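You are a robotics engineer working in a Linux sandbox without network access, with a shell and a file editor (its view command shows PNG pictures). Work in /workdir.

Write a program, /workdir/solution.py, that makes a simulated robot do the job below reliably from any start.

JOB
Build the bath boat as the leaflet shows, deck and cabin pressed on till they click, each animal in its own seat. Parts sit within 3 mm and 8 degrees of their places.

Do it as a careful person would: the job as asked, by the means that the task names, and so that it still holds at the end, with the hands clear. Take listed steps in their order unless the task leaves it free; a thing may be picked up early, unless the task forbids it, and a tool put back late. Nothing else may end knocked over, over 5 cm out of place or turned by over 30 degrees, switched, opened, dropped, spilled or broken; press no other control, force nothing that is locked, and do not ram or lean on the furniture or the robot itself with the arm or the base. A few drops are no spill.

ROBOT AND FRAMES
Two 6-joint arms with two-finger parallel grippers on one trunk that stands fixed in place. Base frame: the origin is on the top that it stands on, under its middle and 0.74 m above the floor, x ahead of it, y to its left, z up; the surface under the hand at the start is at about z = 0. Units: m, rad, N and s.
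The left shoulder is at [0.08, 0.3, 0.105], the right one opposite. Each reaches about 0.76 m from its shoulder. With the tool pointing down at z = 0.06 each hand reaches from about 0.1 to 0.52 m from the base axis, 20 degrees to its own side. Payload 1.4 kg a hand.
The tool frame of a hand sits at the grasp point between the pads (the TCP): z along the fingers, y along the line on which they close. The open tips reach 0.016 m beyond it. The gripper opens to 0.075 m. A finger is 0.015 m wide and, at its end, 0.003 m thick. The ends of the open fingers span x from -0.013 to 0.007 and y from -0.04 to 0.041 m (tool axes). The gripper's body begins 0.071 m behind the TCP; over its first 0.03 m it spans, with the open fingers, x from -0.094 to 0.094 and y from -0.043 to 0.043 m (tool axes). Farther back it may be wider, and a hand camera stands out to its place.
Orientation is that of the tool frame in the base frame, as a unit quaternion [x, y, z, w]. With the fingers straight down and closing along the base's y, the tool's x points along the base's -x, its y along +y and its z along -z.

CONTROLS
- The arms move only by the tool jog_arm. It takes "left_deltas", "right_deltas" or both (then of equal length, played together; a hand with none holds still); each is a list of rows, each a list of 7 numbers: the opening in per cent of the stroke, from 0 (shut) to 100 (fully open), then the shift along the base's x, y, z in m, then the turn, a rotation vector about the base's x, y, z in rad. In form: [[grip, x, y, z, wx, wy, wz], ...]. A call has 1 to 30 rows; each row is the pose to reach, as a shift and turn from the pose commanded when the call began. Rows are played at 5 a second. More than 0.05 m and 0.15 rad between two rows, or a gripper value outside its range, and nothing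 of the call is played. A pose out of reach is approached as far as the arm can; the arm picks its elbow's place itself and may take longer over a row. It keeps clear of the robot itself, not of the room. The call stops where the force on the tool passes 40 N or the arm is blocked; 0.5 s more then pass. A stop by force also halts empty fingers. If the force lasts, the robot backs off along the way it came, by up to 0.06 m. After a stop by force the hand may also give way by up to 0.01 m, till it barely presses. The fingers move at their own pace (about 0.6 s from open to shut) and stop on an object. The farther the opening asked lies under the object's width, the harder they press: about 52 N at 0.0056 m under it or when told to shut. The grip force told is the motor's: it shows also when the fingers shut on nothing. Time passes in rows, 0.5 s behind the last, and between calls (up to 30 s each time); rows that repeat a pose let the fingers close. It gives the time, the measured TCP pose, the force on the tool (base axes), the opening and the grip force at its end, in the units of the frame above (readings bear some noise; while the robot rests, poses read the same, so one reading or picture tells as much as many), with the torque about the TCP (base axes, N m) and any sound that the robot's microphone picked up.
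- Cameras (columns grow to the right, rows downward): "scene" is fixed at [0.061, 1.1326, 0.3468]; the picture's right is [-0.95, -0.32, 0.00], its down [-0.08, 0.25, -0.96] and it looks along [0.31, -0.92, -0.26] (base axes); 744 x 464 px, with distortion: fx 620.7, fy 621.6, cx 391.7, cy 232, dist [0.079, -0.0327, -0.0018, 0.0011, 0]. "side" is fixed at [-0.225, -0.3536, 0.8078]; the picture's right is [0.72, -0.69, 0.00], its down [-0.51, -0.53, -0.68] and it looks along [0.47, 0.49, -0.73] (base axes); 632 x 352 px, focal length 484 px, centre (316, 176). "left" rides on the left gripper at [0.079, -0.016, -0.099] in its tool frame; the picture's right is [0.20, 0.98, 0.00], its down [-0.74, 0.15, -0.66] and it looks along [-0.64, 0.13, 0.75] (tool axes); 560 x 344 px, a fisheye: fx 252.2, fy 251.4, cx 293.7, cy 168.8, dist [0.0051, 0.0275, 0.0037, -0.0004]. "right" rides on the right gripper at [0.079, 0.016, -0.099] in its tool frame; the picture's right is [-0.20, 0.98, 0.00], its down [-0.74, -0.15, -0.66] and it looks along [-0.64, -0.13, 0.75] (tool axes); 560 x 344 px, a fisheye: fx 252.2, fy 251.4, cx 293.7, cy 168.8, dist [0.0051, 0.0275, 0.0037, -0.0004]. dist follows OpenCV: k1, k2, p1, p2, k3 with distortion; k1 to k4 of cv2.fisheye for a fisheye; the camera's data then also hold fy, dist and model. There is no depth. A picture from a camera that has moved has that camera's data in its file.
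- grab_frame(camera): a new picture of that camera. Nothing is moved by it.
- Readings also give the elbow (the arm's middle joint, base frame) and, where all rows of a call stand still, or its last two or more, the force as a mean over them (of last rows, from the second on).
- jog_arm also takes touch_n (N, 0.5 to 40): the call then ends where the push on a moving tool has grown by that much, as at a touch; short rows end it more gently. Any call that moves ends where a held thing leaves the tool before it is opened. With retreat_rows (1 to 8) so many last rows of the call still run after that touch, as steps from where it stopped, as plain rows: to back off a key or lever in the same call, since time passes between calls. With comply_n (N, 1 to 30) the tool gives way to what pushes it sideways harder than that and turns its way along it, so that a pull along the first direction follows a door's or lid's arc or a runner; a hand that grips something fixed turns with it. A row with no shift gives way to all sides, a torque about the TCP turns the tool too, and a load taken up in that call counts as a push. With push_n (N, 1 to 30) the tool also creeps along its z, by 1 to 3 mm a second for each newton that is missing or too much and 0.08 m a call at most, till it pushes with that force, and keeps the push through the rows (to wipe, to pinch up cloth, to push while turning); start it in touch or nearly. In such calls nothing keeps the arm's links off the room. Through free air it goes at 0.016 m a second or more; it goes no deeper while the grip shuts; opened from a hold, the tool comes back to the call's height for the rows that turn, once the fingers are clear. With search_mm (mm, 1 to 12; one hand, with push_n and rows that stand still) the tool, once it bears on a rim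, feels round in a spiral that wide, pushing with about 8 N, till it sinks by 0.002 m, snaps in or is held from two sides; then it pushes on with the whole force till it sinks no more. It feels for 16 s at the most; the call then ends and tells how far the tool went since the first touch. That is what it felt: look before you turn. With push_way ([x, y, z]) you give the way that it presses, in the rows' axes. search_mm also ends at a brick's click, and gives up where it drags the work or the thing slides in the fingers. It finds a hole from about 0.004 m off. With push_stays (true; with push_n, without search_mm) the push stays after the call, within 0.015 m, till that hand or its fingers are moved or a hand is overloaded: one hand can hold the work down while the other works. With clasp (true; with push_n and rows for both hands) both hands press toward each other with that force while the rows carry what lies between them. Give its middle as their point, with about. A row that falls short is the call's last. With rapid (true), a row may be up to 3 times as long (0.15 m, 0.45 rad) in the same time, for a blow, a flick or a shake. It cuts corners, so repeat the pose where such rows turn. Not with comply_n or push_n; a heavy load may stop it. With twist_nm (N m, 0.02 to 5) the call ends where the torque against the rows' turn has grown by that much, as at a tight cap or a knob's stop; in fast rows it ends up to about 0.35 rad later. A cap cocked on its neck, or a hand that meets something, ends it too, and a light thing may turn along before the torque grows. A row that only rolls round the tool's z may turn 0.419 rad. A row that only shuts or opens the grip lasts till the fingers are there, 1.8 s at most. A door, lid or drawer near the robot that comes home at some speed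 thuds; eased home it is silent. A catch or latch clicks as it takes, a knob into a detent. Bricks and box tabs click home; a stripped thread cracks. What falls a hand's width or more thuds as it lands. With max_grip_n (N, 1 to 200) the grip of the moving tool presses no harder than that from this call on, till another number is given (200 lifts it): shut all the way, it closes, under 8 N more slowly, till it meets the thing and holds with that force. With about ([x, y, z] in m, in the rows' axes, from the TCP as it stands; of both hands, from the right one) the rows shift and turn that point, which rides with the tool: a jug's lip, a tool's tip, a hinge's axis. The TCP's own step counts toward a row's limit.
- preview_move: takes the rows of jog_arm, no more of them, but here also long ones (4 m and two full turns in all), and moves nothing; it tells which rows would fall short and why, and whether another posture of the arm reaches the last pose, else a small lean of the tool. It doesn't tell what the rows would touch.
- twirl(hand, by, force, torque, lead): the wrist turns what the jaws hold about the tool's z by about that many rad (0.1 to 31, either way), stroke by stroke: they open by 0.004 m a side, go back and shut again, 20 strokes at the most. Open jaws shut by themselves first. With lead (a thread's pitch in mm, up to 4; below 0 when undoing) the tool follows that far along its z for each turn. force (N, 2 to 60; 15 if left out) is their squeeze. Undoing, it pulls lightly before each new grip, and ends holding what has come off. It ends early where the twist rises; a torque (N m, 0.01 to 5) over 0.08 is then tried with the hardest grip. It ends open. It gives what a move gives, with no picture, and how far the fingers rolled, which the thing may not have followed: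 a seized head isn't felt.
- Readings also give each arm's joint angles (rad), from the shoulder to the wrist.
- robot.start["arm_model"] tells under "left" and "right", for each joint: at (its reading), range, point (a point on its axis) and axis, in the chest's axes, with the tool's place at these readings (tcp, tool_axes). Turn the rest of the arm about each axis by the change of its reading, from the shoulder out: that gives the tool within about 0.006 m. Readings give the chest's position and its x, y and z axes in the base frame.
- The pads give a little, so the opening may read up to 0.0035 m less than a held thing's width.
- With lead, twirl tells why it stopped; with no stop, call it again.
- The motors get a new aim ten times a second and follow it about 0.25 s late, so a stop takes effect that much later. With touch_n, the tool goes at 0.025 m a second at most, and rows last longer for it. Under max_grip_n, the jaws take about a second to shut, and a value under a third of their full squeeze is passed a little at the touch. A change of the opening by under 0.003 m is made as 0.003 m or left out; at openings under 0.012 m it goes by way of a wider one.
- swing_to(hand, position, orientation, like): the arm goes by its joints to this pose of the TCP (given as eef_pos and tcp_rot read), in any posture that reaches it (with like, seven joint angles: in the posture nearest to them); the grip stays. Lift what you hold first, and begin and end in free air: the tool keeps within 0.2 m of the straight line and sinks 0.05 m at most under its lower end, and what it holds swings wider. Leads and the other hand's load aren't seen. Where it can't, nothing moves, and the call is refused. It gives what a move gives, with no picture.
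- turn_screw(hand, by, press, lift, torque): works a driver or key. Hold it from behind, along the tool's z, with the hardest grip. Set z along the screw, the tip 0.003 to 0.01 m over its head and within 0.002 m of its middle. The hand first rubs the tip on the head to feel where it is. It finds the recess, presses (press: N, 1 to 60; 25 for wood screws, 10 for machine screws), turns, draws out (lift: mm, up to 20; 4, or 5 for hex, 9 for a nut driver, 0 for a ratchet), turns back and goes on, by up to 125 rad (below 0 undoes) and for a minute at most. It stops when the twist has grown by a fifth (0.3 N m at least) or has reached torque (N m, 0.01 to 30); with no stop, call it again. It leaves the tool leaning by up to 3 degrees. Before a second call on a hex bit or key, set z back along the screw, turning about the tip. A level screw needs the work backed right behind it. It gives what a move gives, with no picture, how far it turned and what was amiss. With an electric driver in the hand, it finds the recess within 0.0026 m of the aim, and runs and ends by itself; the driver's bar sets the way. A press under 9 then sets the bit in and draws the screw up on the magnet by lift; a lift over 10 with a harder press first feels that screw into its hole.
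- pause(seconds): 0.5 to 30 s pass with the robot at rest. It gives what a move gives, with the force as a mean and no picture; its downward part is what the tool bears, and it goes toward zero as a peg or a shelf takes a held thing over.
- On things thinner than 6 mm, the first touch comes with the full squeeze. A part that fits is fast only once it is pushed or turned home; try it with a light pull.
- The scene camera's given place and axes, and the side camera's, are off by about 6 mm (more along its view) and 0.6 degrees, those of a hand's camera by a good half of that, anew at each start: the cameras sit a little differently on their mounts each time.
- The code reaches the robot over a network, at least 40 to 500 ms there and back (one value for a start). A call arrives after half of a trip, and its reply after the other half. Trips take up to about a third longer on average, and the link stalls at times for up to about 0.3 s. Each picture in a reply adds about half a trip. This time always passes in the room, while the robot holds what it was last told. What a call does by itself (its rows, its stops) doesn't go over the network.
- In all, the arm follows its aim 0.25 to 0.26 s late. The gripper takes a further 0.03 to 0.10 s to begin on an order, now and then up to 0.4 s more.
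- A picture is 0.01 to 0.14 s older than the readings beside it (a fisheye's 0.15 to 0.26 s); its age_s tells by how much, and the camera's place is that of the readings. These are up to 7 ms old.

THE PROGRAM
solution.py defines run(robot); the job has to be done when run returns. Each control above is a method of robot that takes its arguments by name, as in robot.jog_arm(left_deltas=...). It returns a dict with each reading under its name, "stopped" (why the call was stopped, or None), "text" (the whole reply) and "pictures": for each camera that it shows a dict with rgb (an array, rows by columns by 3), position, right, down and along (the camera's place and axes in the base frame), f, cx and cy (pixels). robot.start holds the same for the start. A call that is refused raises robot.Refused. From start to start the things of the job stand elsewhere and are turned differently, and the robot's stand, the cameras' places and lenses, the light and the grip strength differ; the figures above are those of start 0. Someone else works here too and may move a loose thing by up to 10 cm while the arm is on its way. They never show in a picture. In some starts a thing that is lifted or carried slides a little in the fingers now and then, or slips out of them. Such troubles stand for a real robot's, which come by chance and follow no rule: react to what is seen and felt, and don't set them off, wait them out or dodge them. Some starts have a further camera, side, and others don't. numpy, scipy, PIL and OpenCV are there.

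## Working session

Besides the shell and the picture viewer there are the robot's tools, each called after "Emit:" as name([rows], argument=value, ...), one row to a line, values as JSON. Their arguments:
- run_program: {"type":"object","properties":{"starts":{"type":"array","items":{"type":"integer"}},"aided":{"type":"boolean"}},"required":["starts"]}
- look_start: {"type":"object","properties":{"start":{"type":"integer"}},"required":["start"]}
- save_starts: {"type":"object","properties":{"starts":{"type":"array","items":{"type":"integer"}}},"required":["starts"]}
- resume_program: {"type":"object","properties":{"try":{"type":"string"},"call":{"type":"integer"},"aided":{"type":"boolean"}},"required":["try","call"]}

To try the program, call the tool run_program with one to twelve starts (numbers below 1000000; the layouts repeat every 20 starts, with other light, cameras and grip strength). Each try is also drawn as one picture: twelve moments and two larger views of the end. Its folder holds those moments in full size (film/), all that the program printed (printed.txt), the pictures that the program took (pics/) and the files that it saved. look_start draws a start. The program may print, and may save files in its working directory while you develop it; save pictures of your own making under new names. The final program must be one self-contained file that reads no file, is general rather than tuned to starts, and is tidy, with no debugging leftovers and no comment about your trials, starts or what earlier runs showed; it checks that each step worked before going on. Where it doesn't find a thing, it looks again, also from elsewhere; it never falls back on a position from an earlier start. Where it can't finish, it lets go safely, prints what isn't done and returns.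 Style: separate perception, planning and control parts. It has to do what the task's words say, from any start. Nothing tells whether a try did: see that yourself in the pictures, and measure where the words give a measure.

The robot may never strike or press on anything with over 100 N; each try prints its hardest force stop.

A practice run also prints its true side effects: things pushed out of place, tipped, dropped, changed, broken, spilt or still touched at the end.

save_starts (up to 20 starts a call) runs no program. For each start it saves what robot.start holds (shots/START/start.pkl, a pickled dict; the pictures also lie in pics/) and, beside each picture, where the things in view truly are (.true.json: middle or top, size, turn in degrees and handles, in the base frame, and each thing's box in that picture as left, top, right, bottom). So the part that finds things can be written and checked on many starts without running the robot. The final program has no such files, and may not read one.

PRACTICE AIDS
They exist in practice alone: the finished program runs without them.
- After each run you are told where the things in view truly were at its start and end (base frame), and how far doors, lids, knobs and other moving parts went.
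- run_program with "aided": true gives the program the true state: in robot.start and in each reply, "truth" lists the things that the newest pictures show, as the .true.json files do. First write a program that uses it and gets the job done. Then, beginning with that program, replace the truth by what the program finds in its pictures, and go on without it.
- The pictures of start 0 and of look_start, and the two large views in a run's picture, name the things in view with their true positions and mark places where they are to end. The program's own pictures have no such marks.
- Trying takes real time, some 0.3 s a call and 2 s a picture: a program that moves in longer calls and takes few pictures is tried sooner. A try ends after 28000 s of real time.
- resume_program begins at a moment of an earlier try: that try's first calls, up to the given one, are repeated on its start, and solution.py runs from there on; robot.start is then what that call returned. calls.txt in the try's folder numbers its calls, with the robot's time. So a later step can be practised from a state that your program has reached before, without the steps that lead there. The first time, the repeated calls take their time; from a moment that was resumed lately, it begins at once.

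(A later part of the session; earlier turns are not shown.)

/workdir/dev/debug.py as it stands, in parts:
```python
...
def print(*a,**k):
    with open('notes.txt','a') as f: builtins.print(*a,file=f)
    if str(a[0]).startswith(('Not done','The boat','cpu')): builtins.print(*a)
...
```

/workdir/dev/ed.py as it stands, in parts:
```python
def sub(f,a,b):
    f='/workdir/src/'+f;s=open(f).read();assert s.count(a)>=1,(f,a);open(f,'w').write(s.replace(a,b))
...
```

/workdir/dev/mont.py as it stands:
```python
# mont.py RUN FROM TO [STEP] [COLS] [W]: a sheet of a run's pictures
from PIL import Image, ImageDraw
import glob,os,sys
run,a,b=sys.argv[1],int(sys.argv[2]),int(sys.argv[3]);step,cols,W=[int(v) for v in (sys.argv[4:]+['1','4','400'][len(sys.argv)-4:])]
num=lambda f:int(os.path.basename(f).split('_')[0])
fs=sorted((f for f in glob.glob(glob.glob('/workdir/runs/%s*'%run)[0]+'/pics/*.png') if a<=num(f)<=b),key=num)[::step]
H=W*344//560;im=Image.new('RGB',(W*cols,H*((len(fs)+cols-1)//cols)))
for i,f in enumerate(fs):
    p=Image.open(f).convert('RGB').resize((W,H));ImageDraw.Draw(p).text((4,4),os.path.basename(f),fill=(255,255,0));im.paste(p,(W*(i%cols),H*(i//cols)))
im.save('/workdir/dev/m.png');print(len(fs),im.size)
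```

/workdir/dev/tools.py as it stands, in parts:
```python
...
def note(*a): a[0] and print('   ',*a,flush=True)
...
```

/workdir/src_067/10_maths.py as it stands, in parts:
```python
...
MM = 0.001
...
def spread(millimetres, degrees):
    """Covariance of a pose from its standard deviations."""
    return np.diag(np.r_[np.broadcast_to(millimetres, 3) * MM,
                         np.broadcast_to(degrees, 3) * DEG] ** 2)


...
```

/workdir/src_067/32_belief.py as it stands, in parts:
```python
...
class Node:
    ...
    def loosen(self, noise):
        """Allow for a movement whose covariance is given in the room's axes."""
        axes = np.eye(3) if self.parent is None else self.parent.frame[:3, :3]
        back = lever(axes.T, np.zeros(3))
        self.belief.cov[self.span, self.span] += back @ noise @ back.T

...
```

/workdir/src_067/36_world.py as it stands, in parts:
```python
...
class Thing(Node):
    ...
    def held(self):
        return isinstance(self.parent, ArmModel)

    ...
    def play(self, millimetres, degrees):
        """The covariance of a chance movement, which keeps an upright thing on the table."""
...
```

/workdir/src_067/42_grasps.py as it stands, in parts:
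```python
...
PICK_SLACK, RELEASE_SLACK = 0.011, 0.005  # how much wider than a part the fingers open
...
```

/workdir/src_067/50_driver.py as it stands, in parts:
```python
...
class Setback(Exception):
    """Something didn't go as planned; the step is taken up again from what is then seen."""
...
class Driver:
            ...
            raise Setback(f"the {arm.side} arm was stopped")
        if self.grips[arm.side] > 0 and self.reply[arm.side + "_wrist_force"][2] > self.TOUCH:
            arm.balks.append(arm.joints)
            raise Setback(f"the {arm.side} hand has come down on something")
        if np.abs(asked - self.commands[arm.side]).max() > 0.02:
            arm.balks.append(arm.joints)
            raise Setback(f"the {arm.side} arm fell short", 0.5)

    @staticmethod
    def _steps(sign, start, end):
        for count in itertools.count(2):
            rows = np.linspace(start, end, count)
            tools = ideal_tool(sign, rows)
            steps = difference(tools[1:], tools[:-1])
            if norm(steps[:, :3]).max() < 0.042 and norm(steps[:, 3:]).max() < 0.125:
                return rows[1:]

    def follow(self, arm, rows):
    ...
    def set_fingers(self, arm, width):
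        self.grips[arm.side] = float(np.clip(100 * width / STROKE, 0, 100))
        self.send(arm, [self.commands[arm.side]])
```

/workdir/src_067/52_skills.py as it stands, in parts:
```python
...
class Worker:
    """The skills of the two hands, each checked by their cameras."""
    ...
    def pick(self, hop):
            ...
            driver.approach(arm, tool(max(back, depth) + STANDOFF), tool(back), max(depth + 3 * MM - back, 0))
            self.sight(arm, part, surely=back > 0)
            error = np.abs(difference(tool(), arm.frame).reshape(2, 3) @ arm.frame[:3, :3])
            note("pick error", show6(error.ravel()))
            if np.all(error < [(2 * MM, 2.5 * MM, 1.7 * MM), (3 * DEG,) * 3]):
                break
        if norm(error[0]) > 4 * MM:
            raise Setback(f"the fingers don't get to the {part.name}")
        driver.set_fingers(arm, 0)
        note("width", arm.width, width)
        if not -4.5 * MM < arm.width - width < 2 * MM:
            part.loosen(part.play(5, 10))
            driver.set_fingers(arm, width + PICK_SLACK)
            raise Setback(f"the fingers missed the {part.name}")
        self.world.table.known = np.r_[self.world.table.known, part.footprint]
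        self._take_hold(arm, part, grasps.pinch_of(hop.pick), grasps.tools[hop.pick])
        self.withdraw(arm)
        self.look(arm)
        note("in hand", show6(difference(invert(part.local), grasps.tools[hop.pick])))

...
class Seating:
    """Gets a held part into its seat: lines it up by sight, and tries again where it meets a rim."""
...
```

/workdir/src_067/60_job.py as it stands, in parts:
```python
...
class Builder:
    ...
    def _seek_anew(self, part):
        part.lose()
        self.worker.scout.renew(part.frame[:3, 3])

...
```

```bash
cd /workdir; cat src/44_hops.py
```

```text
# ======================================================================================
# Planning: how a part gets to its seat
# ======================================================================================

LIFT = 0.012  # how far a part is raised from the table, or stays above its entry, in transit
STANDOFF = 0.012  # how far from a part the fingertips wait
HOP_COST = 2.0


def seat_error(world, part):
    """The step from a part's seat to the part, in the seat's axes, its symmetry allowed for."""
    local, turns = invert(seat_of(world, part)) @ part.frame, part.design.turns
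    yaw = wrap(heading(local) * turns) / turns if turns else 0
    return difference(local, pose(rot_z(heading(local) - yaw)))


def sits_well(world, part, leeway=1.0):
    """Whether a part is at its seat, as far as it can be told."""
    error = seat_error(world, part) / leeway
    doubt = np.diag(world.belief.doubt(part.jacobian_against(part.parent)))
    return (norm(error[:3]) < 2.2 * MM + math.sqrt(doubt[:3].max()) / 2
            and norm(error[3:] * [1, 1, 1.25]) < 5 * DEG + math.sqrt(doubt[3:].max()))


def raised(frames, height):
    return shift(z=height) @ frames


def backed(tools, distance):
    return pose(tools[..., :3, :3], tools[..., :3, 3] - tools[..., :3, 2] * np.asarray(distance)[..., None])


def strain(joints, balks=()):
    """How awkward postures are, the more so near one that an arm balked at; infinite out of bounds."""
    room = np.minimum(joints - SAFE_LOW, SAFE_HIGH - joints)
    cost = np.sum(np.maximum(1 - room / [0.3, 0.3, 0.35, 0.1, 0.4, 0.3], 0) ** 2, -1)
    cost += 0.05 * joints[..., 5] ** 2 + 0.3 * (joints[..., 4] - np.pi / 2) ** 2
    cost += 20 * np.maximum(0.75 - joints[..., 2], 0)  # a nearly straight arm neither steers nor feels well
    cost += sum(4 * np.exp(-(norm((joints - balk) * JOINT_PACE) / 0.08) ** 2) for balk in balks)
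    return np.where(np.all(room > 0, -1), cost, np.inf)


class Station:
    """A place where a part is picked up or put down, and what each grasp would cost there.

    It may also be a stack of places at which the part lies in the same way.
    """

    def __init__(self, world, part, frame, lift=LIFT, slack=PICK_SLACK, care=1.0):
        self.world, self.part, self.frame = world, part, frame
        self.lift, self.slack, self.care = lift, slack, care
        self.grasps = grasps_of(part.design)
        self.usable = self.grasps.clear_table(frame.reshape(-1, 4, 4)[0])
        self.gone, self.added = world.group(part), []  # things to think away, and bodies to think there

    def postures(self, arm, chosen):
        """The joints at the grasp, at the lift and at the standoff."""
        tools = self.frame[..., None, :, :] @ self.grasps.tools[chosen]
        standoffs = self.grasps.depths[chosen] + 2 * STANDOFF
        return arm.joints_for(np.array([tools, raised(tools, self.lift), backed(tools, standoffs)]))

    def reach_costs(self, arm, chosen):
        upward = (self.frame[..., None, 2:3, :3] @ self.grasps.tools[chosen, :3, 2:3])[..., 0, 0]
        costs = strain(self.postures(arm, chosen), arm.balks).max(0) + 2.5 * self.care * (1 + upward)
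        return np.where(self.usable[chosen], costs, np.inf)

    def bare_costs(self):
        """The cost of every grasp for the better arm, were nothing in the way."""
        return np.min([self.reach_costs(arm, slice(None)) for arm in self.world.arms.values()], 0)

    def costs(self, arm, chosen=None):
        """The cost of every grasp, or of the chosen ones, with all that stands around."""
        costs = np.full(len(self.grasps.tools), np.inf)
        chosen = np.flatnonzero(self.usable) if chosen is None else chosen
        costs[chosen] = self.reach_costs(arm, chosen)
        for width in np.unique(self.grasps.widths[np.isfinite(costs)]):
            same = np.flatnonzero(np.isfinite(costs) & (self.grasps.widths == width))
            shut, wide = (self._room(arm, min(width + slack, STROKE)) for slack in (-1 * MM, self.slack))
            grasp, lift, standoff = self.postures(arm, same)
            gaps = np.ones(len(same))
            for room, postures in ((wide, grasp), (shut, grasp), (wide, standoff), (shut, lift)):
                left = gaps > TIGHT
                gaps[left] = np.minimum(gaps[left], room.clearance(postures[left]))
            costs[same] += np.where(gaps > TIGHT, 0.75 * (AMPLE / np.clip(gaps, TIGHT, AMPLE) - 1) ** 1.5, np.inf)
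        return costs

    def least_cost(self):
        return min(np.min(self.costs(arm) + self.grasps.costs) for arm in self.world.arms.values())

    def _room(self, arm, width):
        room = Room(self.world, arm, width, without=[*self.gone, *self.world.arms.values()])
        room.bodies += self.added
        return room


def seat_station(world, part):
    station = Station(world, part, seat_of(world, part), part.design.entry * MM + 2 * LIFT, RELEASE_SLACK,
                      care=6.0 if part.design.clicks else 2.0)
    station.usable &= [station.grasps.pinch_of(k).seats for k in range(len(station.usable))]
    return station


@dataclasses.dataclass
class Hop:
    """One pick and place. The two grasps differ by a turn of the part that changes nothing."""

    part: Thing
    arm: ArmModel
    pick: int
    place: int
    site: np.ndarray  # where the part is put on the table, or None for its seat
    cost: float


def cheapest(hops):
    possible = [hop for hop in hops if hop is not None and np.isfinite(hop.cost)]
    return min(possible, key=lambda hop: hop.cost, default=None)


def best_hop(part, arm, pick_costs, place_costs, site=None):
    grasps = grasps_of(part.design)
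    totals = pick_costs + grasps.shared(place_costs) + grasps.costs
    pick = np.argmin(totals)
    place = np.argmin(np.where(grasps.families == grasps.families[pick], place_costs, np.inf))
    return Hop(part, arm, pick, place, site, totals[pick])


def free_sites(world, part, rest, spacing=0.025):
    """Poses on the table, lying as in `rest`, that leave room around a part, and how cramped each is."""
    x, y = np.meshgrid(np.arange(-0.1, 0.7, spacing), np.arange(-0.7, 0.7, spacing))
    spots = np.c_[x.ravel(), y.ravel(), np.zeros(x.size)]
    spots = spots[world.table.surely_inside(spots, world.things) > 0.01]
    turns = np.arange(0, 360 // (part.design.turns or 360) if rest[2, 2] > 0.97 else 360, 15) * DEG
    sites = pose(rot_z(turns), spots[:, None]).reshape(-1, 4, 4) @ rest
    probes = load_probes(part.mesh)[:, :3]
    outline = probes[np.unique((carry(rest, probes)[:, :2] / 0.016).round() + 0.0, axis=0, return_index=True)[1]]
    points = carry(sites, outline)[..., :2]
    gaps = world.table.surely_inside(points, world.things).min(1) + 0.055
    room = np.full(len(sites), 0.07)
    bodies = [(thing.mesh, thing.frame, thing.root.name in ("hull", "leaflet"))
              for thing in world.things if thing.root is not part]
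    bodies += [(LINKS[0], arm.links[0], False) for arm in world.arms.values()] + [(POST, np.eye(4), True)]
    for tall in (False, True):
        taken = np.concatenate([carry(frame, load_probes(mesh)[:, :3]) for mesh, frame, kind in bodies if kind == tall])
        left = gaps > 0.022
        apart = cKDTree(taken[taken[:, 2] < 0.15, :2]).query(points[left], distance_upper_bound=0.12)[0].min(1)
        gaps[left], room[left] = np.minimum(gaps[left], apart), np.minimum(room[left], apart / (1 + 0.6 * tall))
    return sites[gaps > 0.022], 3 * (1 - room[gaps > 0.022] / 0.07) ** 2


def room_at(world, part, site):
    """The least gap that a part at a site would leave to the other things."""
    probes = load_probes(part.mesh)
    return min(gaps_to(thing.mesh, thing.frame, carry(site, probes[:, :3]), probes[:, 3])
               for thing in world.things if thing.root is not part)


def kindred(grasps, costs, most=30):
    """The grasps of the families that cost least, and of a sample of the others."""
    order = np.argsort(costs + grasps.costs)[:np.isfinite(costs).sum()]
    families = list(dict.fromkeys(grasps.families[order]))
    families = families[:most // 2] + families[most // 2::max(2 * len(families) // most, 1)]
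    return np.flatnonzero(np.isin(grasps.families, families))


def pick_costs(world, part):
    """For each arm, what each grasp costs as the part stands; in a hand, only its grasp counts."""
    if not part.held:
        station = Station(world, part, raised(part.frame, 0 if part.perched else -part.bottom))
        return {arm: station.costs(arm) + part.dislike[arm.side] for arm in world.arms.values()}
    gaps = grasps_of(part.design).gaps_from(invert(part.local))
    return {arm: np.where((gaps == gaps.min()) & (arm is part.parent), 0, np.inf) for arm in world.arms.values()}


def plan_hop(world, part):
    """The next hop on the cheapest way to a part's seat, straight or by way of the table."""
    grasps, arms = grasps_of(part.design), world.arms.values()
    picks = pick_costs(world, part)
    seats = {arm: seat_station(world, part).costs(arm) + part.dislike[arm.side] for arm in arms}
    straight = cheapest(best_hop(part, arm, picks[arm], seats[arm]) for arm in arms)
    picking, seating = (min(np.min(costs[arm] + grasps.costs) for arm in arms) for costs in (picks, seats))
    if straight and straight.cost <= picking + seating + HOP_COST or picking + seating == np.inf:
        return straight
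    roundabout = np.where(grasps.clear_table(np.eye(4)), seating + 3 * HOP_COST, np.inf)
    onward = {arm: np.minimum(seats[arm], roundabout) for arm in arms}
    rests = [np.eye(4)] + [part.rest] * bool(part.rest[2, 2] < 0.97)
    return cheapest([straight] + [hop_to_table(world, part, rest, picks, onward) for rest in rests])


def hop_to_table(world, part, rest, picks, onward):
    """The best hop to a site, given what each arm's grasps cost before it and after it."""
    sites, crowding = free_sites(world, part, rest)
    if len(sites) == 0:
        return None
    stations = Station(world, part, sites)
    grasps, barred = stations.grasps, stations.grasps.shared(np.where(stations.usable, 0, np.inf))
    ends = [{arm: (costs, kindred(grasps, costs + barred)) for arm, costs in end.items()} for end in (picks, onward)]
    hopes, best = HOP_COST + crowding + sum(hopes_at(stations, end) for end in ends), None
    for _ in range(30):
        k = np.argmin(hopes)
        if hopes[k] >= (best.cost - 0.3 if best else np.inf):
            break
        station = Station(world, part, sites[k])
        there, further = (cheapest(best_hop(part, arm, costs, station.costs(arm, chosen), sites[k])
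                                   for arm, (costs, chosen) in end.items()) for end in ends)
        if there and further:
            there.cost += further.cost + HOP_COST + crowding[k]
            best = cheapest([best, there])
        hopes += np.exp(-norm(difference(sites, sites[k]) * [30, 30, 30, 2, 2, 2]))
        hopes[k] = np.inf
    return best


def hopes_at(stations, end):
    """For a stack of sites, the least that a hop between each and one end can cost."""
    grasps, hopes = stations.grasps, np.full(len(stations.frame), np.inf)
    for arm, (costs, chosen) in end.items():
        for family in np.unique(grasps.families[chosen]):
            members = np.flatnonzero(grasps.families == family)
            usable = members[stations.usable[members]]
            here = stations.reach_costs(arm, usable).min(1, initial=np.inf)
            hopes = np.minimum(hopes, here + np.min(costs[members] + grasps.costs[members]))
    return hopes


def plan_clearing(world, part):
    """A hop that takes a part to where there is room for it."""
    anyhow = dict.fromkeys(world.arms.values(), np.zeros(len(grasps_of(part.design).tools)))
    return hop_to_table(world, part, part.rest, pick_costs(world, part), anyhow)


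def boxed_in(world, part):
    """Whether the growing boat will make a loose part much harder to pick up than it is now."""
    hull, earlier = world.parts["hull"], STEPS[1:STEPS.index(part.design)]
    near = 0.1 if Station(world, part, part.frame).bare_costs().min() < 0.6 else 0.25
    if hull.mesh.distance(carry(invert(hull.frame), part.frame[:3, 3])) > near:
        return False
    later = Station(world, part, part.frame)
    later.gone += [world.parts[design.name] for design in earlier]
    later.added += [(design.mesh, hull.frame @ nominal_frame(design), 0) for design in earlier]
    return later.least_cost() > Station(world, part, part.frame).least_cost() + HOP_COST


def hindrances(world, part):
    """The loose parts near a part or its seat, the nearest first."""
    places = np.array([part.frame[:3, 3], seat_of(world, part)[:3, 3]])
    gaps = {other: other.mesh.distance(carry(invert(other.frame), places)).min()
            for other in world.parts.values() if other.loose and other.design.base and other is not part}
    return sorted((other for other in gaps if gaps[other] < 0.1), key=gaps.get)


def nominal_frame(design):
    """Where a part belongs, in the hull's frame."""
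    if design.base is None:
        return np.eye(4)
    base = next(other for other in STEPS if other.name == design.base)
    return nominal_frame(base) @ shift(*np.array(design.seat) * MM)


def obstruction(world, part, berths):
    """How much harder the hull makes it to pick up a part, for each of a stack of hull poses."""
    grasps, probes = grasps_of(part.design), np.r_[PALM_PROBES, camera_probes(0), finger_probes(0.04)[::8]]
    costs = Station(world, part, part.frame).bare_costs() + grasps.costs
    order = np.argsort(costs)[:np.isfinite(costs).sum()]
    extra = np.full(len(berths), 15.0)
    for k in order[np.unique((np.linspace(0, 1, 25) ** 2 * len(order) * 0.99).astype(int))[:len(order)]]:
        points = carry(part.frame @ grasps.tools[k], probes[:, :3])
        low = points[:, 2] < max(0.06, points[:, 2].min() + 1 * MM)
        gaps = gaps_to(world.parts["hull"].mesh, berths, points[low], probes[low, 3])
        extra = np.minimum(extra, costs[k] - costs[order[0]] + np.interp(gaps, (3 * MM, 15 * MM), (15, 0)))
    return extra


def build_costs(world, berths):
    """Roughly what it would cost to build the boat, for each of a stack of hull poses."""
    total = np.zeros(len(berths))
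    towers = [(POST, np.eye(4))] + [(SHOULDER_SPACE, arm.links[0]) for arm in world.arms.values()]
    towers += [(LEAFLET.mesh, world.leaflet.frame)] * world.leaflet.found
    for part in world.parts.values():
        if part.loose and part.design.base:
            grasps, seats = grasps_of(part.design), berths @ nominal_frame(part.design)
            pinch, lean, depth, way = grasps.kinds.T
            plain = np.flatnonzero((grasps.costs < 0.45) & np.isin(lean, (-30, 0, 30)) & (way % 45 == 0)
                                   & (depth == [grasps.pinches[int(k)].depths[0] for k in pinch]))
            picks = {arm: np.full(len(grasps.costs), np.inf) for arm in world.arms.values()}
            for arm, costs in picks.items():
                costs[plain] = Station(world, part, part.frame).reach_costs(arm, plain)
            station = Station(world, part, seats, care=6.0 if part.design.clicks else 2.0)
            straight = hopes_at(station, {arm: (costs, plain) for arm, costs in picks.items()})
            seating = hopes_at(station, {arm: (np.zeros(len(costs)), plain) for arm, costs in picks.items()})
            picking = min(3, *(costs.min() for costs in picks.values()))
            total += np.minimum(np.minimum(straight, picking + HOP_COST + seating), 15)
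            total += obstruction(world, part, berths)
            apart = world.parts["hull"].mesh.distance(carry(invert(berths), part.frame[None, :3, 3]))[:, 0]
            total += HOP_COST * np.clip(2 - (apart - part.mesh.radius / 2) / 0.03, 0, 1)
            for mesh, frame in towers:
                total += 40 * (0.14 - gaps_to(mesh, frame, seats[:, None, :3, 3] + 0.06 * UP, 0, 0.14))
    return total


def plan_berth(world, hull):
    """A hop that takes the hull to where the boat is clearly easier to build, or None."""
    grasps, picks = grasps_of(hull.design), pick_costs(world, hull)
    sites, crowding = free_sites(world, hull, np.eye(4))
    if len(sites) == 0:
        return None
    end = {arm: (costs, kindred(grasps, costs)) for arm, costs in picks.items()}
    moving = hopes_at(Station(world, hull, sites), end) + crowding
    fair = RANDOM.permutation(np.flatnonzero(np.isfinite(moving)))[:900]
    totals = build_costs(world, np.r_[hull.frame[None], sites[fair]])
    staying, totals = totals[0] if hull.loose and standing(hull.frame) else np.inf, totals[1:] + moving[fair]
    note("berth", round(staying, 1), len(fair), np.sort(totals)[:3].round(1))
    for k in fair[np.argsort(totals)[:min(20, np.sum(totals < staying - 2 * HOP_COST))]]:
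        station = Station(world, hull, sites[k])
        hop = cheapest(best_hop(hull, arm, costs, station.costs(arm, chosen), sites[k])
                       for arm, (costs, chosen) in end.items())
        if hop:
            return hop
    return None
```

```bash
cd /workdir; python3 - <<'E'
import glob,pickle,numpy as np
n=0;rows=[]
for f in sorted(glob.glob('runs/*/log.pkl')):
    try: log=pickle.load(open(f,'rb'))
    except Exception as e: continue
    n+=1
    grip={'left':100,'right':100};w0={}
    for k,name,kw,r in log:
        if name!='jog_arm': continue
        for s in ('left','right'):
            d=kw.get(s+'_deltas')
            if not d: continue
            g=d[-1][0];w=r[s+'_width']
            if g==0 and grip[s]>0:
                w0[s]=w
                if r['stopped']: print(f,k,s,'STOP closing',round(w*1e3,1),r['stopped'][:60])
            elif g==0 and s in w0 and w<w0[s]-0.003:
                print(f,k,s,'slip',round(w0[s]*1e3,1),'->',round(w*1e3,1),'z',round(r[s+'_eef_pos'][2],3),str(r['stopped'])[:70]);w0[s]=w
            elif r['stopped'] and 'force' in r['stopped']: print(f,k,s,'force stop, grip',g,round(w*1e3,1))
            grip[s]=g
print(n)
E
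```

```text
Traceback (most recent call last):
  File "<stdin>", line 8, in <module>
ValueError: too many values to unpack (expected 4)
```

```bash
cd /workdir; python3 - <<'E'
import glob,pickle,numpy as np
n=0;rows=[]
for f in sorted(glob.glob('runs/*/log.pkl')):
    try: log=pickle.load(open(f,'rb'))
    except Exception as e: continue
    if not log or len(log[0])!=4 or not isinstance(log[0][3],dict): continue
    n+=1
    grip={'left':100,'right':100};w0={}
    for k,name,kw,r in log:
        if name!='jog_arm': continue
        for s in ('left','right'):
            d=kw.get(s+'_deltas')
            if not d: continue
            g=d[-1][0];w=r[s+'_width'];t=f.split('/')[1]
            if g==0 and grip[s]>0:
                w0[s]=w
                if r['stopped']: print(t,k,s,'STOP closing',round(w*1e3,1),r['stopped'][:60])
            elif g==0 and s in w0 and w<w0[s]-0.003:
                print(t,k,s,'slip',round(w0[s]*1e3,1),'->',round(w*1e3,1),'z',round(r[s+'_eef_pos'][2],3),str(r['stopped'])[:70]);w0[s]=w
            elif r['stopped'] and 'force' in r['stopped']: print(t,k,s,'force stop, grip',round(g),round(w*1e3,1))
            grip[s]=g
print(n)
E
```

```text
013_start18 223 left force stop, grip 37 28.1
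013_start9 162 right force stop, grip 0 17.2
018_start29 89 right slip 28.8 -> 0.0 z 0.13 stopped in row 6 (right hand): the held thing left the tool; the comma
023_start74 45 left slip 16.9 -> 0.0 z 0.1 stopped in row 6 (left hand): the held thing left the tool; the comman
023_start74 62 left slip 43.3 -> 0.0 z 0.081 stopped in row 10 (left hand): the held thing left the tool; the comma
023_start76 49 left slip 17.2 -> 0.0 z 0.041 stopped in row 5 (left hand): the held thing left the tool; the comman
024_start109 32 right slip 24.0 -> 0.0 z 0.045 stopped in row 6 (right hand): the held thing left the tool; the comma
025_start129 589 left slip 24.8 -> 21.1 z 0.146 None
030_start177 102 right force stop, grip 37 27.9
030_start177 142 left force stop, grip 37 27.9
032_start163 85 left force stop, grip 0 51.0
032_start179 112 left slip 39.3 -> 4.2 z 0.059 stopped in row 8 (left hand): the held thing left the tool; the comman
032_start179 113 left slip 4.2 -> 0.0 z 0.058 None
046_start242 24 left slip 24.1 -> 0.0 z 0.078 stopped in row 7 (left hand): the held thing left the tool; the comman
046_start243 74 left force stop, grip 83 62.9
046_start245 98 left slip 38.9 -> 0.0 z 0.096 stopped in row 4 (left hand): the held thing left the tool; the comman
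047_start263 109 left force stop, grip 83 63.0
066_start10 87 left slip 24.2 -> 0.0 z 0.051 stopped in row 5 (left hand): the held thing left the tool; the comman
066_start330 182 left slip 39.2 -> 0.0 z 0.139 stopped in row 4 (left hand): the held thing left the tool; the comman
134
```

```bash
cd /workdir; grep -n -A14 -B12 "slipped" runs/025_start129/notes.txt | cut -c1-200 | head -70; python3 dev/mont.py 025_start129 575 610 1 5 290; sed -n '/^class Look/,$p' src/36_world.py
```

```text
61-    #103 l t310 0.2s fits:hoo6,bal5,gir4,fun8,lea3
62-    pick error [1.9 1.2 22.9 | 0.4 0.4 0.2]
63-    overrun [ 2. -4. -3.  1.  8.  2.] [ 1.  1.  1. -1. -1.  1.] [0.6 -0.9 2.8 | -0.3 -0.5 0.1]
64-    #105 l t315 0.5s fits:hoo6,bal4,gir4
65-    pick error [1.5 1.2 2.5 | 0.6 0.1 0.1]
66-    overrun [-2.  3. -8.  7.  2. -2.] [ 1.  1.  1. -1. -1.  1.] [1.3 0.1 0.5 | 0.1 -0.1 0.0]
67-    #107 l t320 0.2s fits:hoo6,bal4,gir4,lea3
68-    pick error [0.6 0.8 0.8 | 0.0 0.1 0.0]
69-    width 0.017 0.017
70-    #110 l t323 0.2s fits:hoo6,bal4,gir4
71-    in hand [-0.6 -0.0 0.3 | -0.1 0.0 0.2]
72-    INJECT ballast [271.  60. 115.]
73:At the ballast: the ballast has slipped out.
74-    mishap 
75-          rivals [(67, np.float64(0.99)), (80, np.float64(0.9)), (77, np.float64(0.93)), (81, np.float64(0.93)), (81, np.float64(0.88)), (80, np.float64(0.88))] [522, 546, 525, 525, 587, 594, -131]
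76-          rivals [(0, np.float64(0.97)), (0, np.float64(0.97)), (0, np.float64(0.83))] [-22, 87, -21, -20, 94, 147, -132]
77-          rivals [(0, np.float64(0.97)), (0, np.float64(0.71)), (0, np.float64(0.87))] [-33, 106, -15, -21, 153, 157, -131]
78-          rivals [] [-54, -84, -98, -55, -58, -60, -124]
79-          rivals [(0, np.float64(0.8))] [-71, -44, -68, -57, -4, 154, -132]
80-    #119 l t344 2.4s fits:hul3,dec5,cab4,fox5,hoo6,whe5,mas6,lif5,fun6,lio6,lea7
81-          rivals [(85, np.float64(0.99)), (82, np.float64(0.99)), (82, np.float64(1.0)), (85, np.float64(0.99)), (94, np.float64(0.96)), (121, np.float64(0.93))] [162, 165, 175, 167, 121, 104, -6]
82-          rivals [(0, np.float64(0.98)), (0, np.float64(0.68)), (0, np.float64(0.97))] [44, 226, 0, 48, 273, 241, -3]
83-          rivals [(0, np.float64(0.53))] [91, 116, 91, 98, 136, 334, -8]
84-          rivals [(0, np.float64(0.75))] [0, 0, 0, 0, 0, 153, -5]
85-          rivals [(0, np.float64(0.85))] [71, 116, 74, 73, 138, 319, -2]
86-    #121 l t349 3.4s fits:hul3,dec5,lio5,cab5,fox4,mas5,lif6,whe4,fun6,lea8,bal6 NEW ballast
87-    == ballast ballast l w17 tilt13 r0.31 c0.8
--
173-    == deck deck l w52 tilt0 r0.34 c0.5
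174-    #228 l t604 0.7s fits:dec5,hul4,bal5,cab5,hoo6,fox5,lea3
175-    overrun [ 2.  3. -7.  3. 17. -0.] [-1.  1.  1. -1. -1. -1.] [2.5 -0.4 0.1 | 0.3 -1.0 -0.1]
176-    #230 l t608 0.3s fits:dec4,hul4,bal5,cab4,hoo6,fox5,lea3
177-    pick error [1.8 0.6 20.2 | 0.3 0.8 0.2]
178-    overrun [ 2. -5.  1.  3.  1.  0.] [-1.  1.  1. -1. -1. -1.] [-0.7 0.7 1.2 | 0.0 -0.0 -0.1]
179-    #232 l t612 0.2s fits:dec4,hul5,bal6,hoo6,cab5,fox5
180-    pick error [0.8 0.9 0.8 | 0.1 0.1 0.1]
181-    width 0.0512 0.0516
182-    #235 l t618 0.4s fits:dec4,hul4,bal5,hoo6,cab4,fox5,fun8,lea3
183-    in hand [0.3 -0.6 1.1 | -0.4 0.2 0.1]
184-    INJECT deck [193. -32.  69.]
185:At the deck: the deck has slipped out.
186-    mishap 
187-          rivals [(647, np.float64(0.94)), (934, np.float64(0.91)), (650, np.float64(0.96)), (750, np.float64(0.94)), (841, np.float64(0.9)), (0, np.float64(-0.62))] [13920, 14122, 13804, 13841, 1
188-    #243 l t632 1.2s fits:hoo5,fox2,fun6,fun6,lea8 DENIED cabin
189-    recovered cabin [4.3 4.7 -0.1 | 0.0 0.0 -1.3]
190-          rivals [(12, np.float64(0.31))] [-816, -88, -417, -360, 346, 1634, -999]
191-          rivals [] [-453, -340, -510, -672, -305, -283, -999]
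192-          rivals [] [-593, -997, -745, -999, -384, -473, -999]
193-    #245 l t638 2.2s fits:hul4,whe3,fox3,cab5,gir5
194-          rivals [(2293, np.float64(0.91)), (1628, np.float64(0.91)), (2293, np.float64(0.91)), (2150, np.float64(0.91)), (2296, np.float64(0.91)), (0, np.float64(0.88))] [17055, 17082, 17142, 175
195-          rivals [(6, np.float64(-0.36))] [-866, -737, -999, -823, -717, 2244, -999]
196-    #247 l t645 3.8s fits:cab3,hul3,hoo4,fox4,lio5,mas7,fun6,roo4,fun6,lif4,lea5,dec5 NEW deck
197-    == deck deck l w52 tilt14 r0.31 c1.5
198-    #250 l t656 0.4s fits:dec5,hul4,bal5,hoo6,fox4,cab4,fun6,mas7,fun7,lif4,lea3
199-    overrun [ 1. -1. -2.  1.  6. -1.] [-1.  1.  1. -1. -1. -1.] [0.9 -0.1 0.8 | 0.0 -0.4 -0.1]
--
222-    == hood hood l w52 tilt30 r0.52 c2.4
223-    #279 l t722 0.4s fits:hoo6,cab5,hul5,dec4,whe4,fun6,lio4,fun6,mas5,lea3
224-    overrun [  3.  13. -17.  16.   8.   7.] [-1. -1.  1. -1. -1. -1.] [-0.4 0.6 -1.6 | 0.5 -0.3 0.2]
225-    #281 l t726 0.4s fits:hoo6,cab5,hul5,dec4,whe4,fun6,lio4,fun6,mas5,lea3
226-    pick error [1.1 0.8 32.1 | 0.6 0.3 0.1]
227-    overrun [ 1.  4. -7.  5.  9. -1.] [-1. -1.  1. -1. -1. -1.] [0.7 0.1 0.3 | 0.3 -0.4 -0.1]
228-    #283 l t730 0.3s fits:hoo5,cab5,hul6,dec4,whe4,fun6,fun7,lio3,mas5
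229-    pick error [0.5 0.3 0.8 | 0.2 0.5 0.2]
230-    width 0.0512 0.0518
231-    #286 l t735 0.4s fits:hoo5,cab5,hul5,dec4,whe3,fun6,lio4,fun5,mas5,lif3,lea3
232-    in hand [-0.0 -0.8 -0.3 | -0.5 0.0 -0.0]
233-    INJECT hood [374.  48. 153.]
234:At the hood: the hood has slipped out.
235-    mishap 
14 (1450, 534)
class Look:
    """The work on one picture."""

    def __init__(self, world, camera, picture):
        self.world, self.camera, self.belief = world, camera, world.belief
        self.view = camera.develop(picture)
        self.fits = {}  # the things that the picture bears out
        self.denied = []  # the things that should show well, and don't
        self.rough = {}  # where things roughly show, in the camera's frame

    def calibrate_mount(self):
        """Find how a hand's camera sits, from the empty fingers that it shows."""
        arm = self.camera.parent
        jacobian = Node.jacobian_against(arm, self.camera)
        others, mesh, prior = self.world.bodies([arm]), gripper_mesh(round(arm.width, 4)), self.belief.doubt(jacobian)
        fit = Fit(self.view, others, mesh, arm.frame, prior)
        moves = [np.eye(4)] + [align(self.view, others, [(mesh, arm.frame)], prior + MOUNT_DOUBT) for _ in range(3)]
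        rival = max((Fit(self.view, others, mesh, arm.frame, prior + MOUNT_DOUBT, move @ arm.frame, (9, 6, 4, 3, 2))
                     for move in moves), key=lambda fit: fit.support)
        if rival.support > max(fit.support + 0.06, 0.35):
            note("mount", round(fit.support, 2), round(rival.support, 2), show6(rival.step))
            self.camera.loosen(MOUNT_DOUBT)
            fit = rival
        if fit.support > 0.35:
            self._update(jacobian, fit)

    def track(self):
        """Fit every known thing in view; give up those that are plainly no longer there."""
        world = self.world
        sizes = {thing: self._size(thing) for thing in world.things}
        seen = sorted((thing for thing in sizes if sizes[thing] > 70),
                      key=lambda thing: (thing is world.leaflet, -sizes[thing]))
        self._align([thing for thing in seen if thing.root.loose and thing is not world.leaflet][:6])
        for root in dict.fromkeys(thing.root for thing in seen):
            members = [thing for thing in seen if thing.root is root]
            if self._follow(members[0]) or root is not world.leaflet and self._recover(root, members[0]):
                root.denials = 0
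                for thing in members[1:]:
                    thing.denials = 0 if self._follow(thing) else thing.denials + (thing in self.denied)
            elif root.loose and not root.touched and root.denials > 2:
                root.lose()

    def _align(self, things):
        """If the camera's own pose is in doubt, first find roughly where all things show."""
        if len(things) > 1:
            first, prior = things[0], self._prior(things[0])
            if blur(self.view, first.mesh, first.frame, prior)[1] > 2:
                move = align(self.view, self.world.bodies(things),
                             [(thing.mesh, thing.frame) for thing in things], prior)
                self.rough = {thing: invert(self.view.pose) @ move @ thing.frame for thing in things}

    def _size(self, thing):
        _, _, shown, size = sighting(self.view, self.world.bodies([thing]), thing.mesh, thing.frame)
        return size * (shown[:INNER_POINTS].mean() > 0.15)

    def _prior(self, thing):
        return self.belief.doubt(thing.jacobian_against(self.camera))

    def _update(self, jacobian, fit, weight=1.0, wary=False):
        self.belief.update(jacobian, *(weight * term for term in fit.measurement(wary)))
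        self.view.pose = self.camera.frame

    def _follow(self, thing):
        """Fit a thing where it is believed to be."""
        others = self.world.bodies([thing])
        guess = self.view.pose @ self.rough[thing] if thing in self.rough else None
        fit = Fit(self.view, others, thing.mesh, thing.frame, self._prior(thing), guess)
        if guess is not None and not fit.good:
            fit = Fit(self.view, others, thing.mesh, thing.frame, fit.prior)
        if thing.root.held or thing.root.touched:
            fit = self._allow_for_shift(thing, fit)
        if fit.size > 250 and fit.fill > 0.1 and fit.shown > 0.5:
            fit = self._compare_turns(thing, fit)
        if fit.good:
            same_view = thing.parent is not None and thing.parent is self.camera.parent
            thing.repeats = (thing.repeats + 1) * same_view
            self._update(thing.jacobian_against(self.camera), fit, max(thing.repeats, 1) ** -2.0, wary=True)
            self.fits[thing] = fit
        elif fit.plain:
            self.denied.append(thing)
        return fit.good

    def _allow_for_shift(self, thing, fit):
        """Loosen a thing that is being handled if the picture says that it has shifted."""
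        root = thing.root
        if any(other.root is root for other in self.fits):
            return fit
        play = root.play(2.5, min(4, 0.25 / root.mesh.radius))
        arm = lever(np.eye(3), thing.frame[:3, 3] - root.frame[:3, 3])
        wide = Fit(self.view, fit.others, thing.mesh, thing.frame, fit.prior + arm @ play @ arm.T,
                   fit.frame, (6, 3, 2))
        odds = wide.evidence(wide.prior) - wide.evidence(fit.prior)
        note("shift" if odds > 2 else "", thing.name, round(odds, 1), round(fit.support, 2), round(wide.support, 2), show6(wide.step))
        gain = 0.06 if thing.mesh.mirrors else -0.02  # what a mirror shows is easily taken for its edges
        if not wide.good or wide.support < fit.support + gain or odds < (8 if root.held else 2):
            return fit
        root.loosen(play)
        root.repeats = 0
        return wide

    def _compare_turns(self, thing, fit):
        """A small part's outline says little about the way it faces: let its paints decide."""
        eye = unit(carry(invert(thing.frame), self.view.pose[:3, 3])) * fit.scale
        if (thing.design.turns == ROUND or thing.mesh.radius > 0.05
                or np.max(thing.turn_views @ eye) > 0.85 * fit.scale ** 2):
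            return fit
        axis = np.r_[0, 0, 0, thing.frame[:3, 2]]
        doubt = thing.play(1.5, 0) + np.outer(axis, axis) * (12 * DEG) ** 2
        turns = pose(rot_z(np.arange(len(thing.turn_votes)) * 30 * DEG))
        rivals = [Fit(self.view, fit.others, thing.mesh, frame, fit.prior + doubt, frame, (3, 2))
                  for frame in fit.frame @ turns]
        scores = np.array([rival.painted() + 0.5 * fit.size * rival.support for rival in rivals])
        thing.turn_votes += (scores - scores.max()) / (fit.size + 500)
        thing.turn_views = np.r_[thing.turn_views, [eye]]
        best = np.argmax(thing.turn_votes + 0.005 * np.eye(len(turns))[0])
        if best == 0 or not rivals[best].good:
            return fit
        note("turn", thing.name, best, thing.turn_votes.round(3))
        thing.rename_turn(turns[best])
        thing.turn_votes = np.roll(thing.turn_votes, -best)
        thing.loosen(doubt)
        return Fit(self.view, fit.others, thing.mesh, thing.frame, self._prior(thing), rivals[best].frame)

    def _recover(self, root, largest):
        """Fit a thing, with all that sits on it, that has shifted a little."""
        play = root.play(6, min(12, 0.5 / root.mesh.radius))
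        others, mesh = self.world.bodies(self.world.group(root)), self.world.whole_mesh(root)
        fit = Fit(self.view, others, mesh, root.frame, self._prior(root) + play)
        if not fit.good or fit.shown < 0.3 or fit.support < 0.35:
            if largest in self.denied and (fit.plain or largest is root):
                root.denials += 1 + (fit.size > 2000) + 2 * (fit.fill < 0)
            return False
        note("recovered", root.name, show6(fit.step))
        root.loosen(play)
        root.repeats = 0
        self._update(root.jacobian_against(self.camera), fit)
        self.fits[largest] = fit
        self.denied = [thing for thing in self.denied if thing is not largest]
        return True

    def search(self):
        """Look for the missing parts, and believe in those that have been sighted well enough."""
        world = self.world
        bodies, unsighted = world.bodies(), list(world.guesses)
        for fit in self._finds(bodies):
            part = next((part for part in world.missing if world.whole_mesh(part) is fit.mesh), None)
            fallen = part is not None and part.stray > 0
            guess = self._add_sighting(fit, 0.015 if fallen else 0.045)
            needed = 2.2 if fallen or fit.mesh.mirrors else 1.2
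            unsighted = [other for other in unsighted if other is not guess]
            if part and self.camera.parent and guess.evidence > needed and fit.weight > 0.5:
                self._adopt(part, fit)
                world.guesses.remove(guess)
        for guess in unsighted:
            _, _, shown, size = sighting(self.view, bodies, guess.mesh, guess.frame)
            guess.evidence -= (shown.mean() > 0.8) * min(size / 500, 1)

    def _finds(self, bodies):
        """Yield fits of what the known bodies don't account for: upright, or anyhow near where it was lost."""
        world, backdrop = self.world, Backdrop(self.view, bodies)
        world.table.take_in(backdrop)
        fallen = [part for part in world.missing if part.stray]
        meshes = dict.fromkeys(world.whole_mesh(part) for part in world.parts.values() if part.parent is None)
        for fit in Search(backdrop, world.may_hold_parts, self.camera.doubt_at).finds(meshes):
            if not any(world.may_hold(part, fit.frame[:3, 3]) for part in fallen if world.whole_mesh(part) is fit.mesh):
                yield fit
        if fallen:
            parts = [part for part in world.parts.values() if part.root.loose]
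            supports = [(part.mesh, part.frame) for part in parts]
            world.recent = world.recent[-3:] + [Backdrop(self.view, world.bodies(parts))]
            world.recent[-1].add(supports, bare=False)
        for part in fallen:
            part.stray += 0.01
            seats = [seat_of(world, part) for base in parts if base.name == part.design.base]
            search = FallenSearch(world.recent, Relief(supports), seats, functools.partial(world.may_hold, part),
                                  self.camera.doubt_at)
            yield from search.finds([world.whole_mesh(part)])

    def _add_sighting(self, fit, reach):
        """Add a sighting to the guess that it agrees with, or to a new one."""
        def apart(guess):
            return norm(carry(guess.frame - fit.frame, fit.mesh.middle)) + (guess.mesh is not fit.mesh)

        guess = min(self.world.guesses, key=apart, default=None)
        if guess is None or apart(guess) > reach:
            guess = Guess(fit.mesh, fit.frame)
            self.world.guesses.append(guess)
        guess.evidence += fit.weight
        if fit.weight >= guess.best:
            guess.frame, guess.best = fit.frame, fit.weight
        return guess

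    def _adopt(self, thing, fit):
        """Bring a newly found thing into the belief."""
        seen = unrolled(thing.mesh, fit.frame) if thing.design.rolls else fit.frame
        upright = not thing.stray or standing(seen)
        frame = pose(rot_z(heading(seen)), seen[:3, 3] * [1, 1, 0]) if upright else seen
        thing.put(None, frame, lying(30, 20) if upright else spread((10, 10, 2.5), 8))
        thing.found, thing.denials = True, 0
        thing.forget_turns()
        self.fits[thing] = Fit(self.view, self.world.bodies(self.world.group(thing)), fit.mesh, frame,
                               self._prior(thing), seen, (3, 2))
        self._update(thing.jacobian_against(self.camera), self.fits[thing])
        for other in self.world.parts.values():
            if other is not thing and other.loose and not thing.stray and thing.engulfs(other):
                note("mistaken", other.name, "for", thing.name)
                other.found = False
```

View /workdir/dev/m.png

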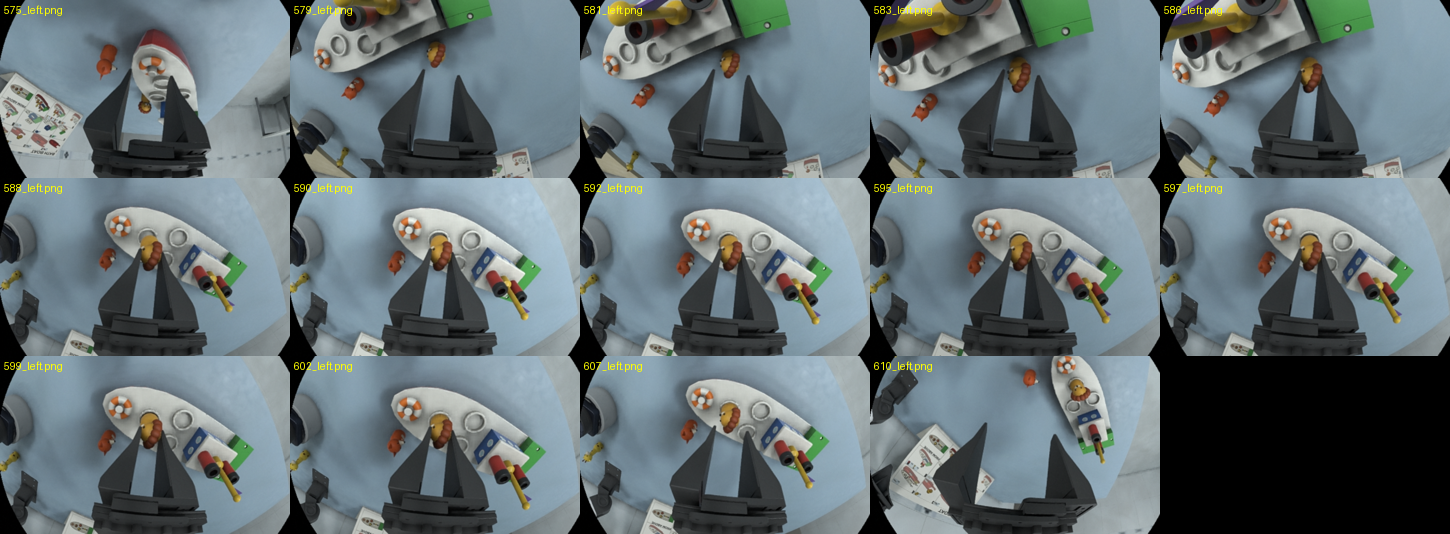

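```bash
cd /workdir; grep -n -A16 "def hand_to" src/*.py; grep -n "repeats\|\.grip\b\|^STROKE" src/*.py; cat dev/ed.py; cat dev/ilean.py | head -40
```

```text
src/32_belief.py:75:    def hand_to(self, parent, noise):
src/32_belief.py-76-        """Ride on another parent from now on, without moving."""
src/32_belief.py-77-        above = np.eye(4) if parent is None else parent.frame
src/32_belief.py-78-        jacobian = lever(above[:3, :3].T, np.zeros(3)) @ self.jacobian_against(parent)
src/32_belief.py-79-        self.belief.restate(self.span, jacobian, noise)
src/32_belief.py-80-        self.parent, self.local = parent, invert(above) @ self.frame
src/32_belief.py-81-
src/32_belief.py-82-    def loosen(self, noise):
src/32_belief.py-83-        """Allow for a movement whose covariance is given in the room's axes."""
src/32_belief.py-84-        axes = np.eye(3) if self.parent is None else self.parent.frame[:3, :3]
src/32_belief.py-85-        back = lever(axes.T, np.zeros(3))
src/32_belief.py-86-        self.belief.cov[self.span, self.span] += back @ noise @ back.T
src/32_belief.py-87-
src/32_belief.py-88-    def constrain(self, other, rows, values, errors):
src/32_belief.py-89-        """Take in that, as seen from another frame, this one is off by a step with rows @ step = values."""
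src/32_belief.py-90-        information = np.diag(np.asarray(errors) ** -2.0)
src/32_belief.py-91-        self.belief.update(rows @ self.jacobian_against(other), information, information @ values)
src/24_robot.py:12:STROKE = 0.075
src/32_belief.py:112:        self.held, self.grip = None, 0.0  # the part between the fingers, and their opening on it
src/36_world.py:74:        self.repeats = 0  # how many pictures have shown it sitting in the fingers as it does now
src/36_world.py:355:            thing.repeats = (thing.repeats + 1) * same_view
src/36_world.py:356:            self._update(thing.jacobian_against(self.camera), fit, max(thing.repeats, 1) ** -2.0, wary=True)
src/36_world.py:377:        root.repeats = 0
src/36_world.py:414:        root.repeats = 0
src/50_driver.py:82:        if arm.held and arm.width < arm.grip - 3 * MM:
src/52_skills.py:148:        part.touched, arm.held, arm.grip = False, part, arm.width
src/52_skills.py:161:            width = np.clip(arm.grip + slack + 1 * MM, 0.013, STROKE)
src/60_job.py:173:            if arm.held and arm.width < arm.grip - 3 * MM:
def sub(f,a,b):
    f='/workdir/src/'+f;s=open(f).read();assert s.count(a)>=1,(f,a);open(f,'w').write(s.replace(a,b))
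def between(f,a,b,new):
    f='/workdir/src/'+f;s=open(f).read();i=s.index(a);j=s.index(b,i) if b else len(s);open(f,'w').write(s[:i]+new+s[j:])
# fault: the first berth is on the deck's prong (layout 10)
_berth0=plan_berth;LEAN=dict(state=0)
def plan_berth(world,hull):
    if LEAN['state']==2: return _berth0(world,hull)
    LEAN['state']=1;deck=world.parts['deck'];rng=np.random.default_rng(int(time.time()))
    rel=invert(pose(rot_z(-9*DEG),np.array([0.369,0.042,0])))@pose(rot_z(-77*DEG),np.array([0.213+rng.uniform(-0.002,0.008),-0.054,0]))
    site=deck.frame@rel;site=pose(rot_z(heading(site)),site[:3,3]*[1,1,0])
    picks=pick_costs(world,hull);st=Station(world,hull,site);st.gone+=[deck]
    note('INJECT lean',site[:2,3])
    return cheapest(best_hop(hull,arm,c,st.costs(arm),site) for arm,c in picks.items())
_room0=Room.__init__
def _room1(s,world,arm,width,load=None,without=()):
    _room0(s,world,arm,width,load,without)
    if LEAN['state']==1 and load is not None and arm.links[6,1,3]>-1:
        d=world.parts['deck'];s.bodies=[b for b in s.bodies if b[0] is not d.mesh]
Room.__init__=_room1
_site0=Worker.check_site
Worker.check_site=lambda s,hop: None if LEAN['state']==1 else _site0(s,hop)
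_let0=Worker.let_go
def _let1(s,arm,parent):
    LEAN['state']=2;_let0(s,arm,parent)
Worker.let_go=_let1
_adv0=Builder._advance
def _adv1(s,part):
    if part.name=='hood': s.setbacks[part]=99;return
    _adv0(s,part)
Builder._advance=_adv1
```

```bash
cd /workdir/dev; PYTHONPATH=. python3 - <<'E'
from ed import *
sub('52_skills.py','''        driver.set_fingers(arm, 0)
        note("width", arm.width, width)
        if not -4.5 * MM < arm.width - width < 2 * MM:
            part.loosen(part.play(5, 10))
            driver.set_fingers(arm, width + PICK_SLACK)
            raise Setback(f"the fingers missed the {part.name}")
''','''        self._shut_on(arm, part, width)
''')
sub('52_skills.py','''    @staticmethod
    def _take_hold(''','''    def _shut_on(self, arm, part, width):
        """Grip a part where it is that wide; if anything is amiss, leave it where it stands."""
        try:
            self.driver.set_fingers(arm, 0)
            note("width", arm.width, width)
            if not -4.5 * MM < arm.width - width < 2 * MM:
                raise Setback(f"the fingers missed the {part.name}")
        except Setback:
            part.loosen(part.play(5, 10))
            self.driver.set_fingers(arm, width + PICK_SLACK)
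            raise

    @staticmethod
    def _take_hold(''')
sub('50_driver.py','''        if arm.held and arm.width < arm.grip - 3 * MM:
            raise Setback(f"the {arm.held.name} has slipped out")
''','''        if arm.slipping:
            raise Setback(f"the {arm.held.name} has slipped")
''')
sub('60_job.py','''            if arm.held and arm.width < arm.grip - 3 * MM:
                self._seek_anew(arm.held)
                arm.held = None
''','''            if arm.held and arm.width < 2 * MM:
                self._seek_anew(arm.held)
                arm.held = None
            elif arm.slipping:
                arm.held.loosen(spread(3, 8))
                arm.grip, arm.held.repeats = arm.width, 0
''')
E
sed -n 100,150p ../src/32_belief.py
cat > igrip.py <<'E'
# faults: a stop as the fingers shut on the wheel and the fox; a narrowed grip on the ballast, the lion and the mast
FAULTS={'wheel':'stop','fox':'stop','ballast':'narrow','lion':'narrow','mast':'narrow'}
_shut0=Worker._shut_on
def _shut1(s,arm,part,width):
    if FAULTS.get(part.name)=='stop':
        del FAULTS[part.name];set0=s.driver.set_fingers
        def once(a,w):
            del s.driver.set_fingers;set0(a,w);note('INJECT stop',part.name);raise Setback('the arm was stopped')
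        s.driver.set_fingers=once
    _shut0(s,arm,part,width)
Worker._shut_on=_shut1
_line0=Seating._line_up
def _line1(s):
    if FAULTS.get(s.part.name)=='narrow':
        del FAULTS[s.part.name];s.arm.grip+=4*MM;note('INJECT narrow',s.part.name)
    _line0(s)
Seating._line_up=_line1
E
```

```text
    FOOT, ZERO, YIELD, SLOP = (slice(6 * k, 6 * k + 6) for k in range(4))
    USUAL = np.r_[10, 0, -3, 0, -15, 0, 0, 7, 0, 45, 0, 0, 0, 0.8, 0, 10, 14, 0, np.zeros(6)] / 1000
    DOUBT = np.r_[10, 6, 5, 10, 15, 10, 10, 12, 12, 40, 35, 50, 0, 1, 1, 5, 6, 0,
                  0.5, 0.5, 0.5, 2.5, 2.5, 2.5] / 1000
    BACKLASH = np.array([-3.2, -1.2, -0.2, -0.6, -0.9, -0.9]) / 1000

    def __init__(self, belief, side, joints, width):
        self.belief, self.side, self.sign = belief, side, SIDES[side]
        self.errors = self.USUAL.copy()
        self.span = belief.enrol(self, np.diag(self.DOUBT ** 2))
        self.joints, self.drive, self.width = joints, np.zeros(6), width
        self.held, self.grip = None, 0.0  # the part between the fingers, and their opening on it
        self.balks = []  # postures beyond which it would not go
        self.correct(0)

    def correct(self, step):
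        self.errors = self.errors + step
        self.foot = nudge(shift(*foot_of(self.sign)[:2, 3]), self.errors[self.FOOT])
        self.placing = self.foot @ shift(*-foot_of(self.sign)[:2, 3])
        self.torques = gravity_torques(self.sign, self.joints)
        self.bend = self.bend_at(self.torques, self.drive)
        self.links = self.placing @ link_frames(self.sign, self.joints + self.bend)
        self.frame = nudge(self.links[6], self.errors[self.SLOP])

    def bend_at(self, torques, drive):
        return self.errors[self.ZERO] + self.errors[self.YIELD] * torques + self.BACKLASH * drive

    def jacobian(self):
        twists = joint_twists(self.sign, self.links)
        result = np.zeros((6, len(self.belief.cov)))
        result[:, self.span] = np.c_[lever(np.eye(3), self.frame[:3, 3] - self.foot[:3, 3]),
                                     twists, twists * self.torques, np.eye(6)]
        return result

    def read(self, joints, drive):
        """Take new readings, with the way in which each motor is being driven (-1 to 1)."""
        kept = math.exp(-norm(joints - self.joints) / 0.5 - norm(drive - self.drive) / 25)
        slop = slice(self.span.stop - 6, self.span.stop)
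        self.belief.restate(slop, kept * np.eye(len(self.belief.cov))[slop],
                            (1 - kept ** 2) * np.diag(self.DOUBT[self.SLOP] ** 2))
        self.errors[self.SLOP] *= kept
        self.joints, self.drive = joints, drive
        self.correct(0)

    def links_at(self, joints):
        """The true frames of the links and the tool for other readings, or a stack of them."""
        return self.placing @ link_frames(self.sign, joints + self.bend)

    def joints_for(self, tool):
        """The readings at which the tool has a pose, or a stack of them; NaN out of reach."""
```

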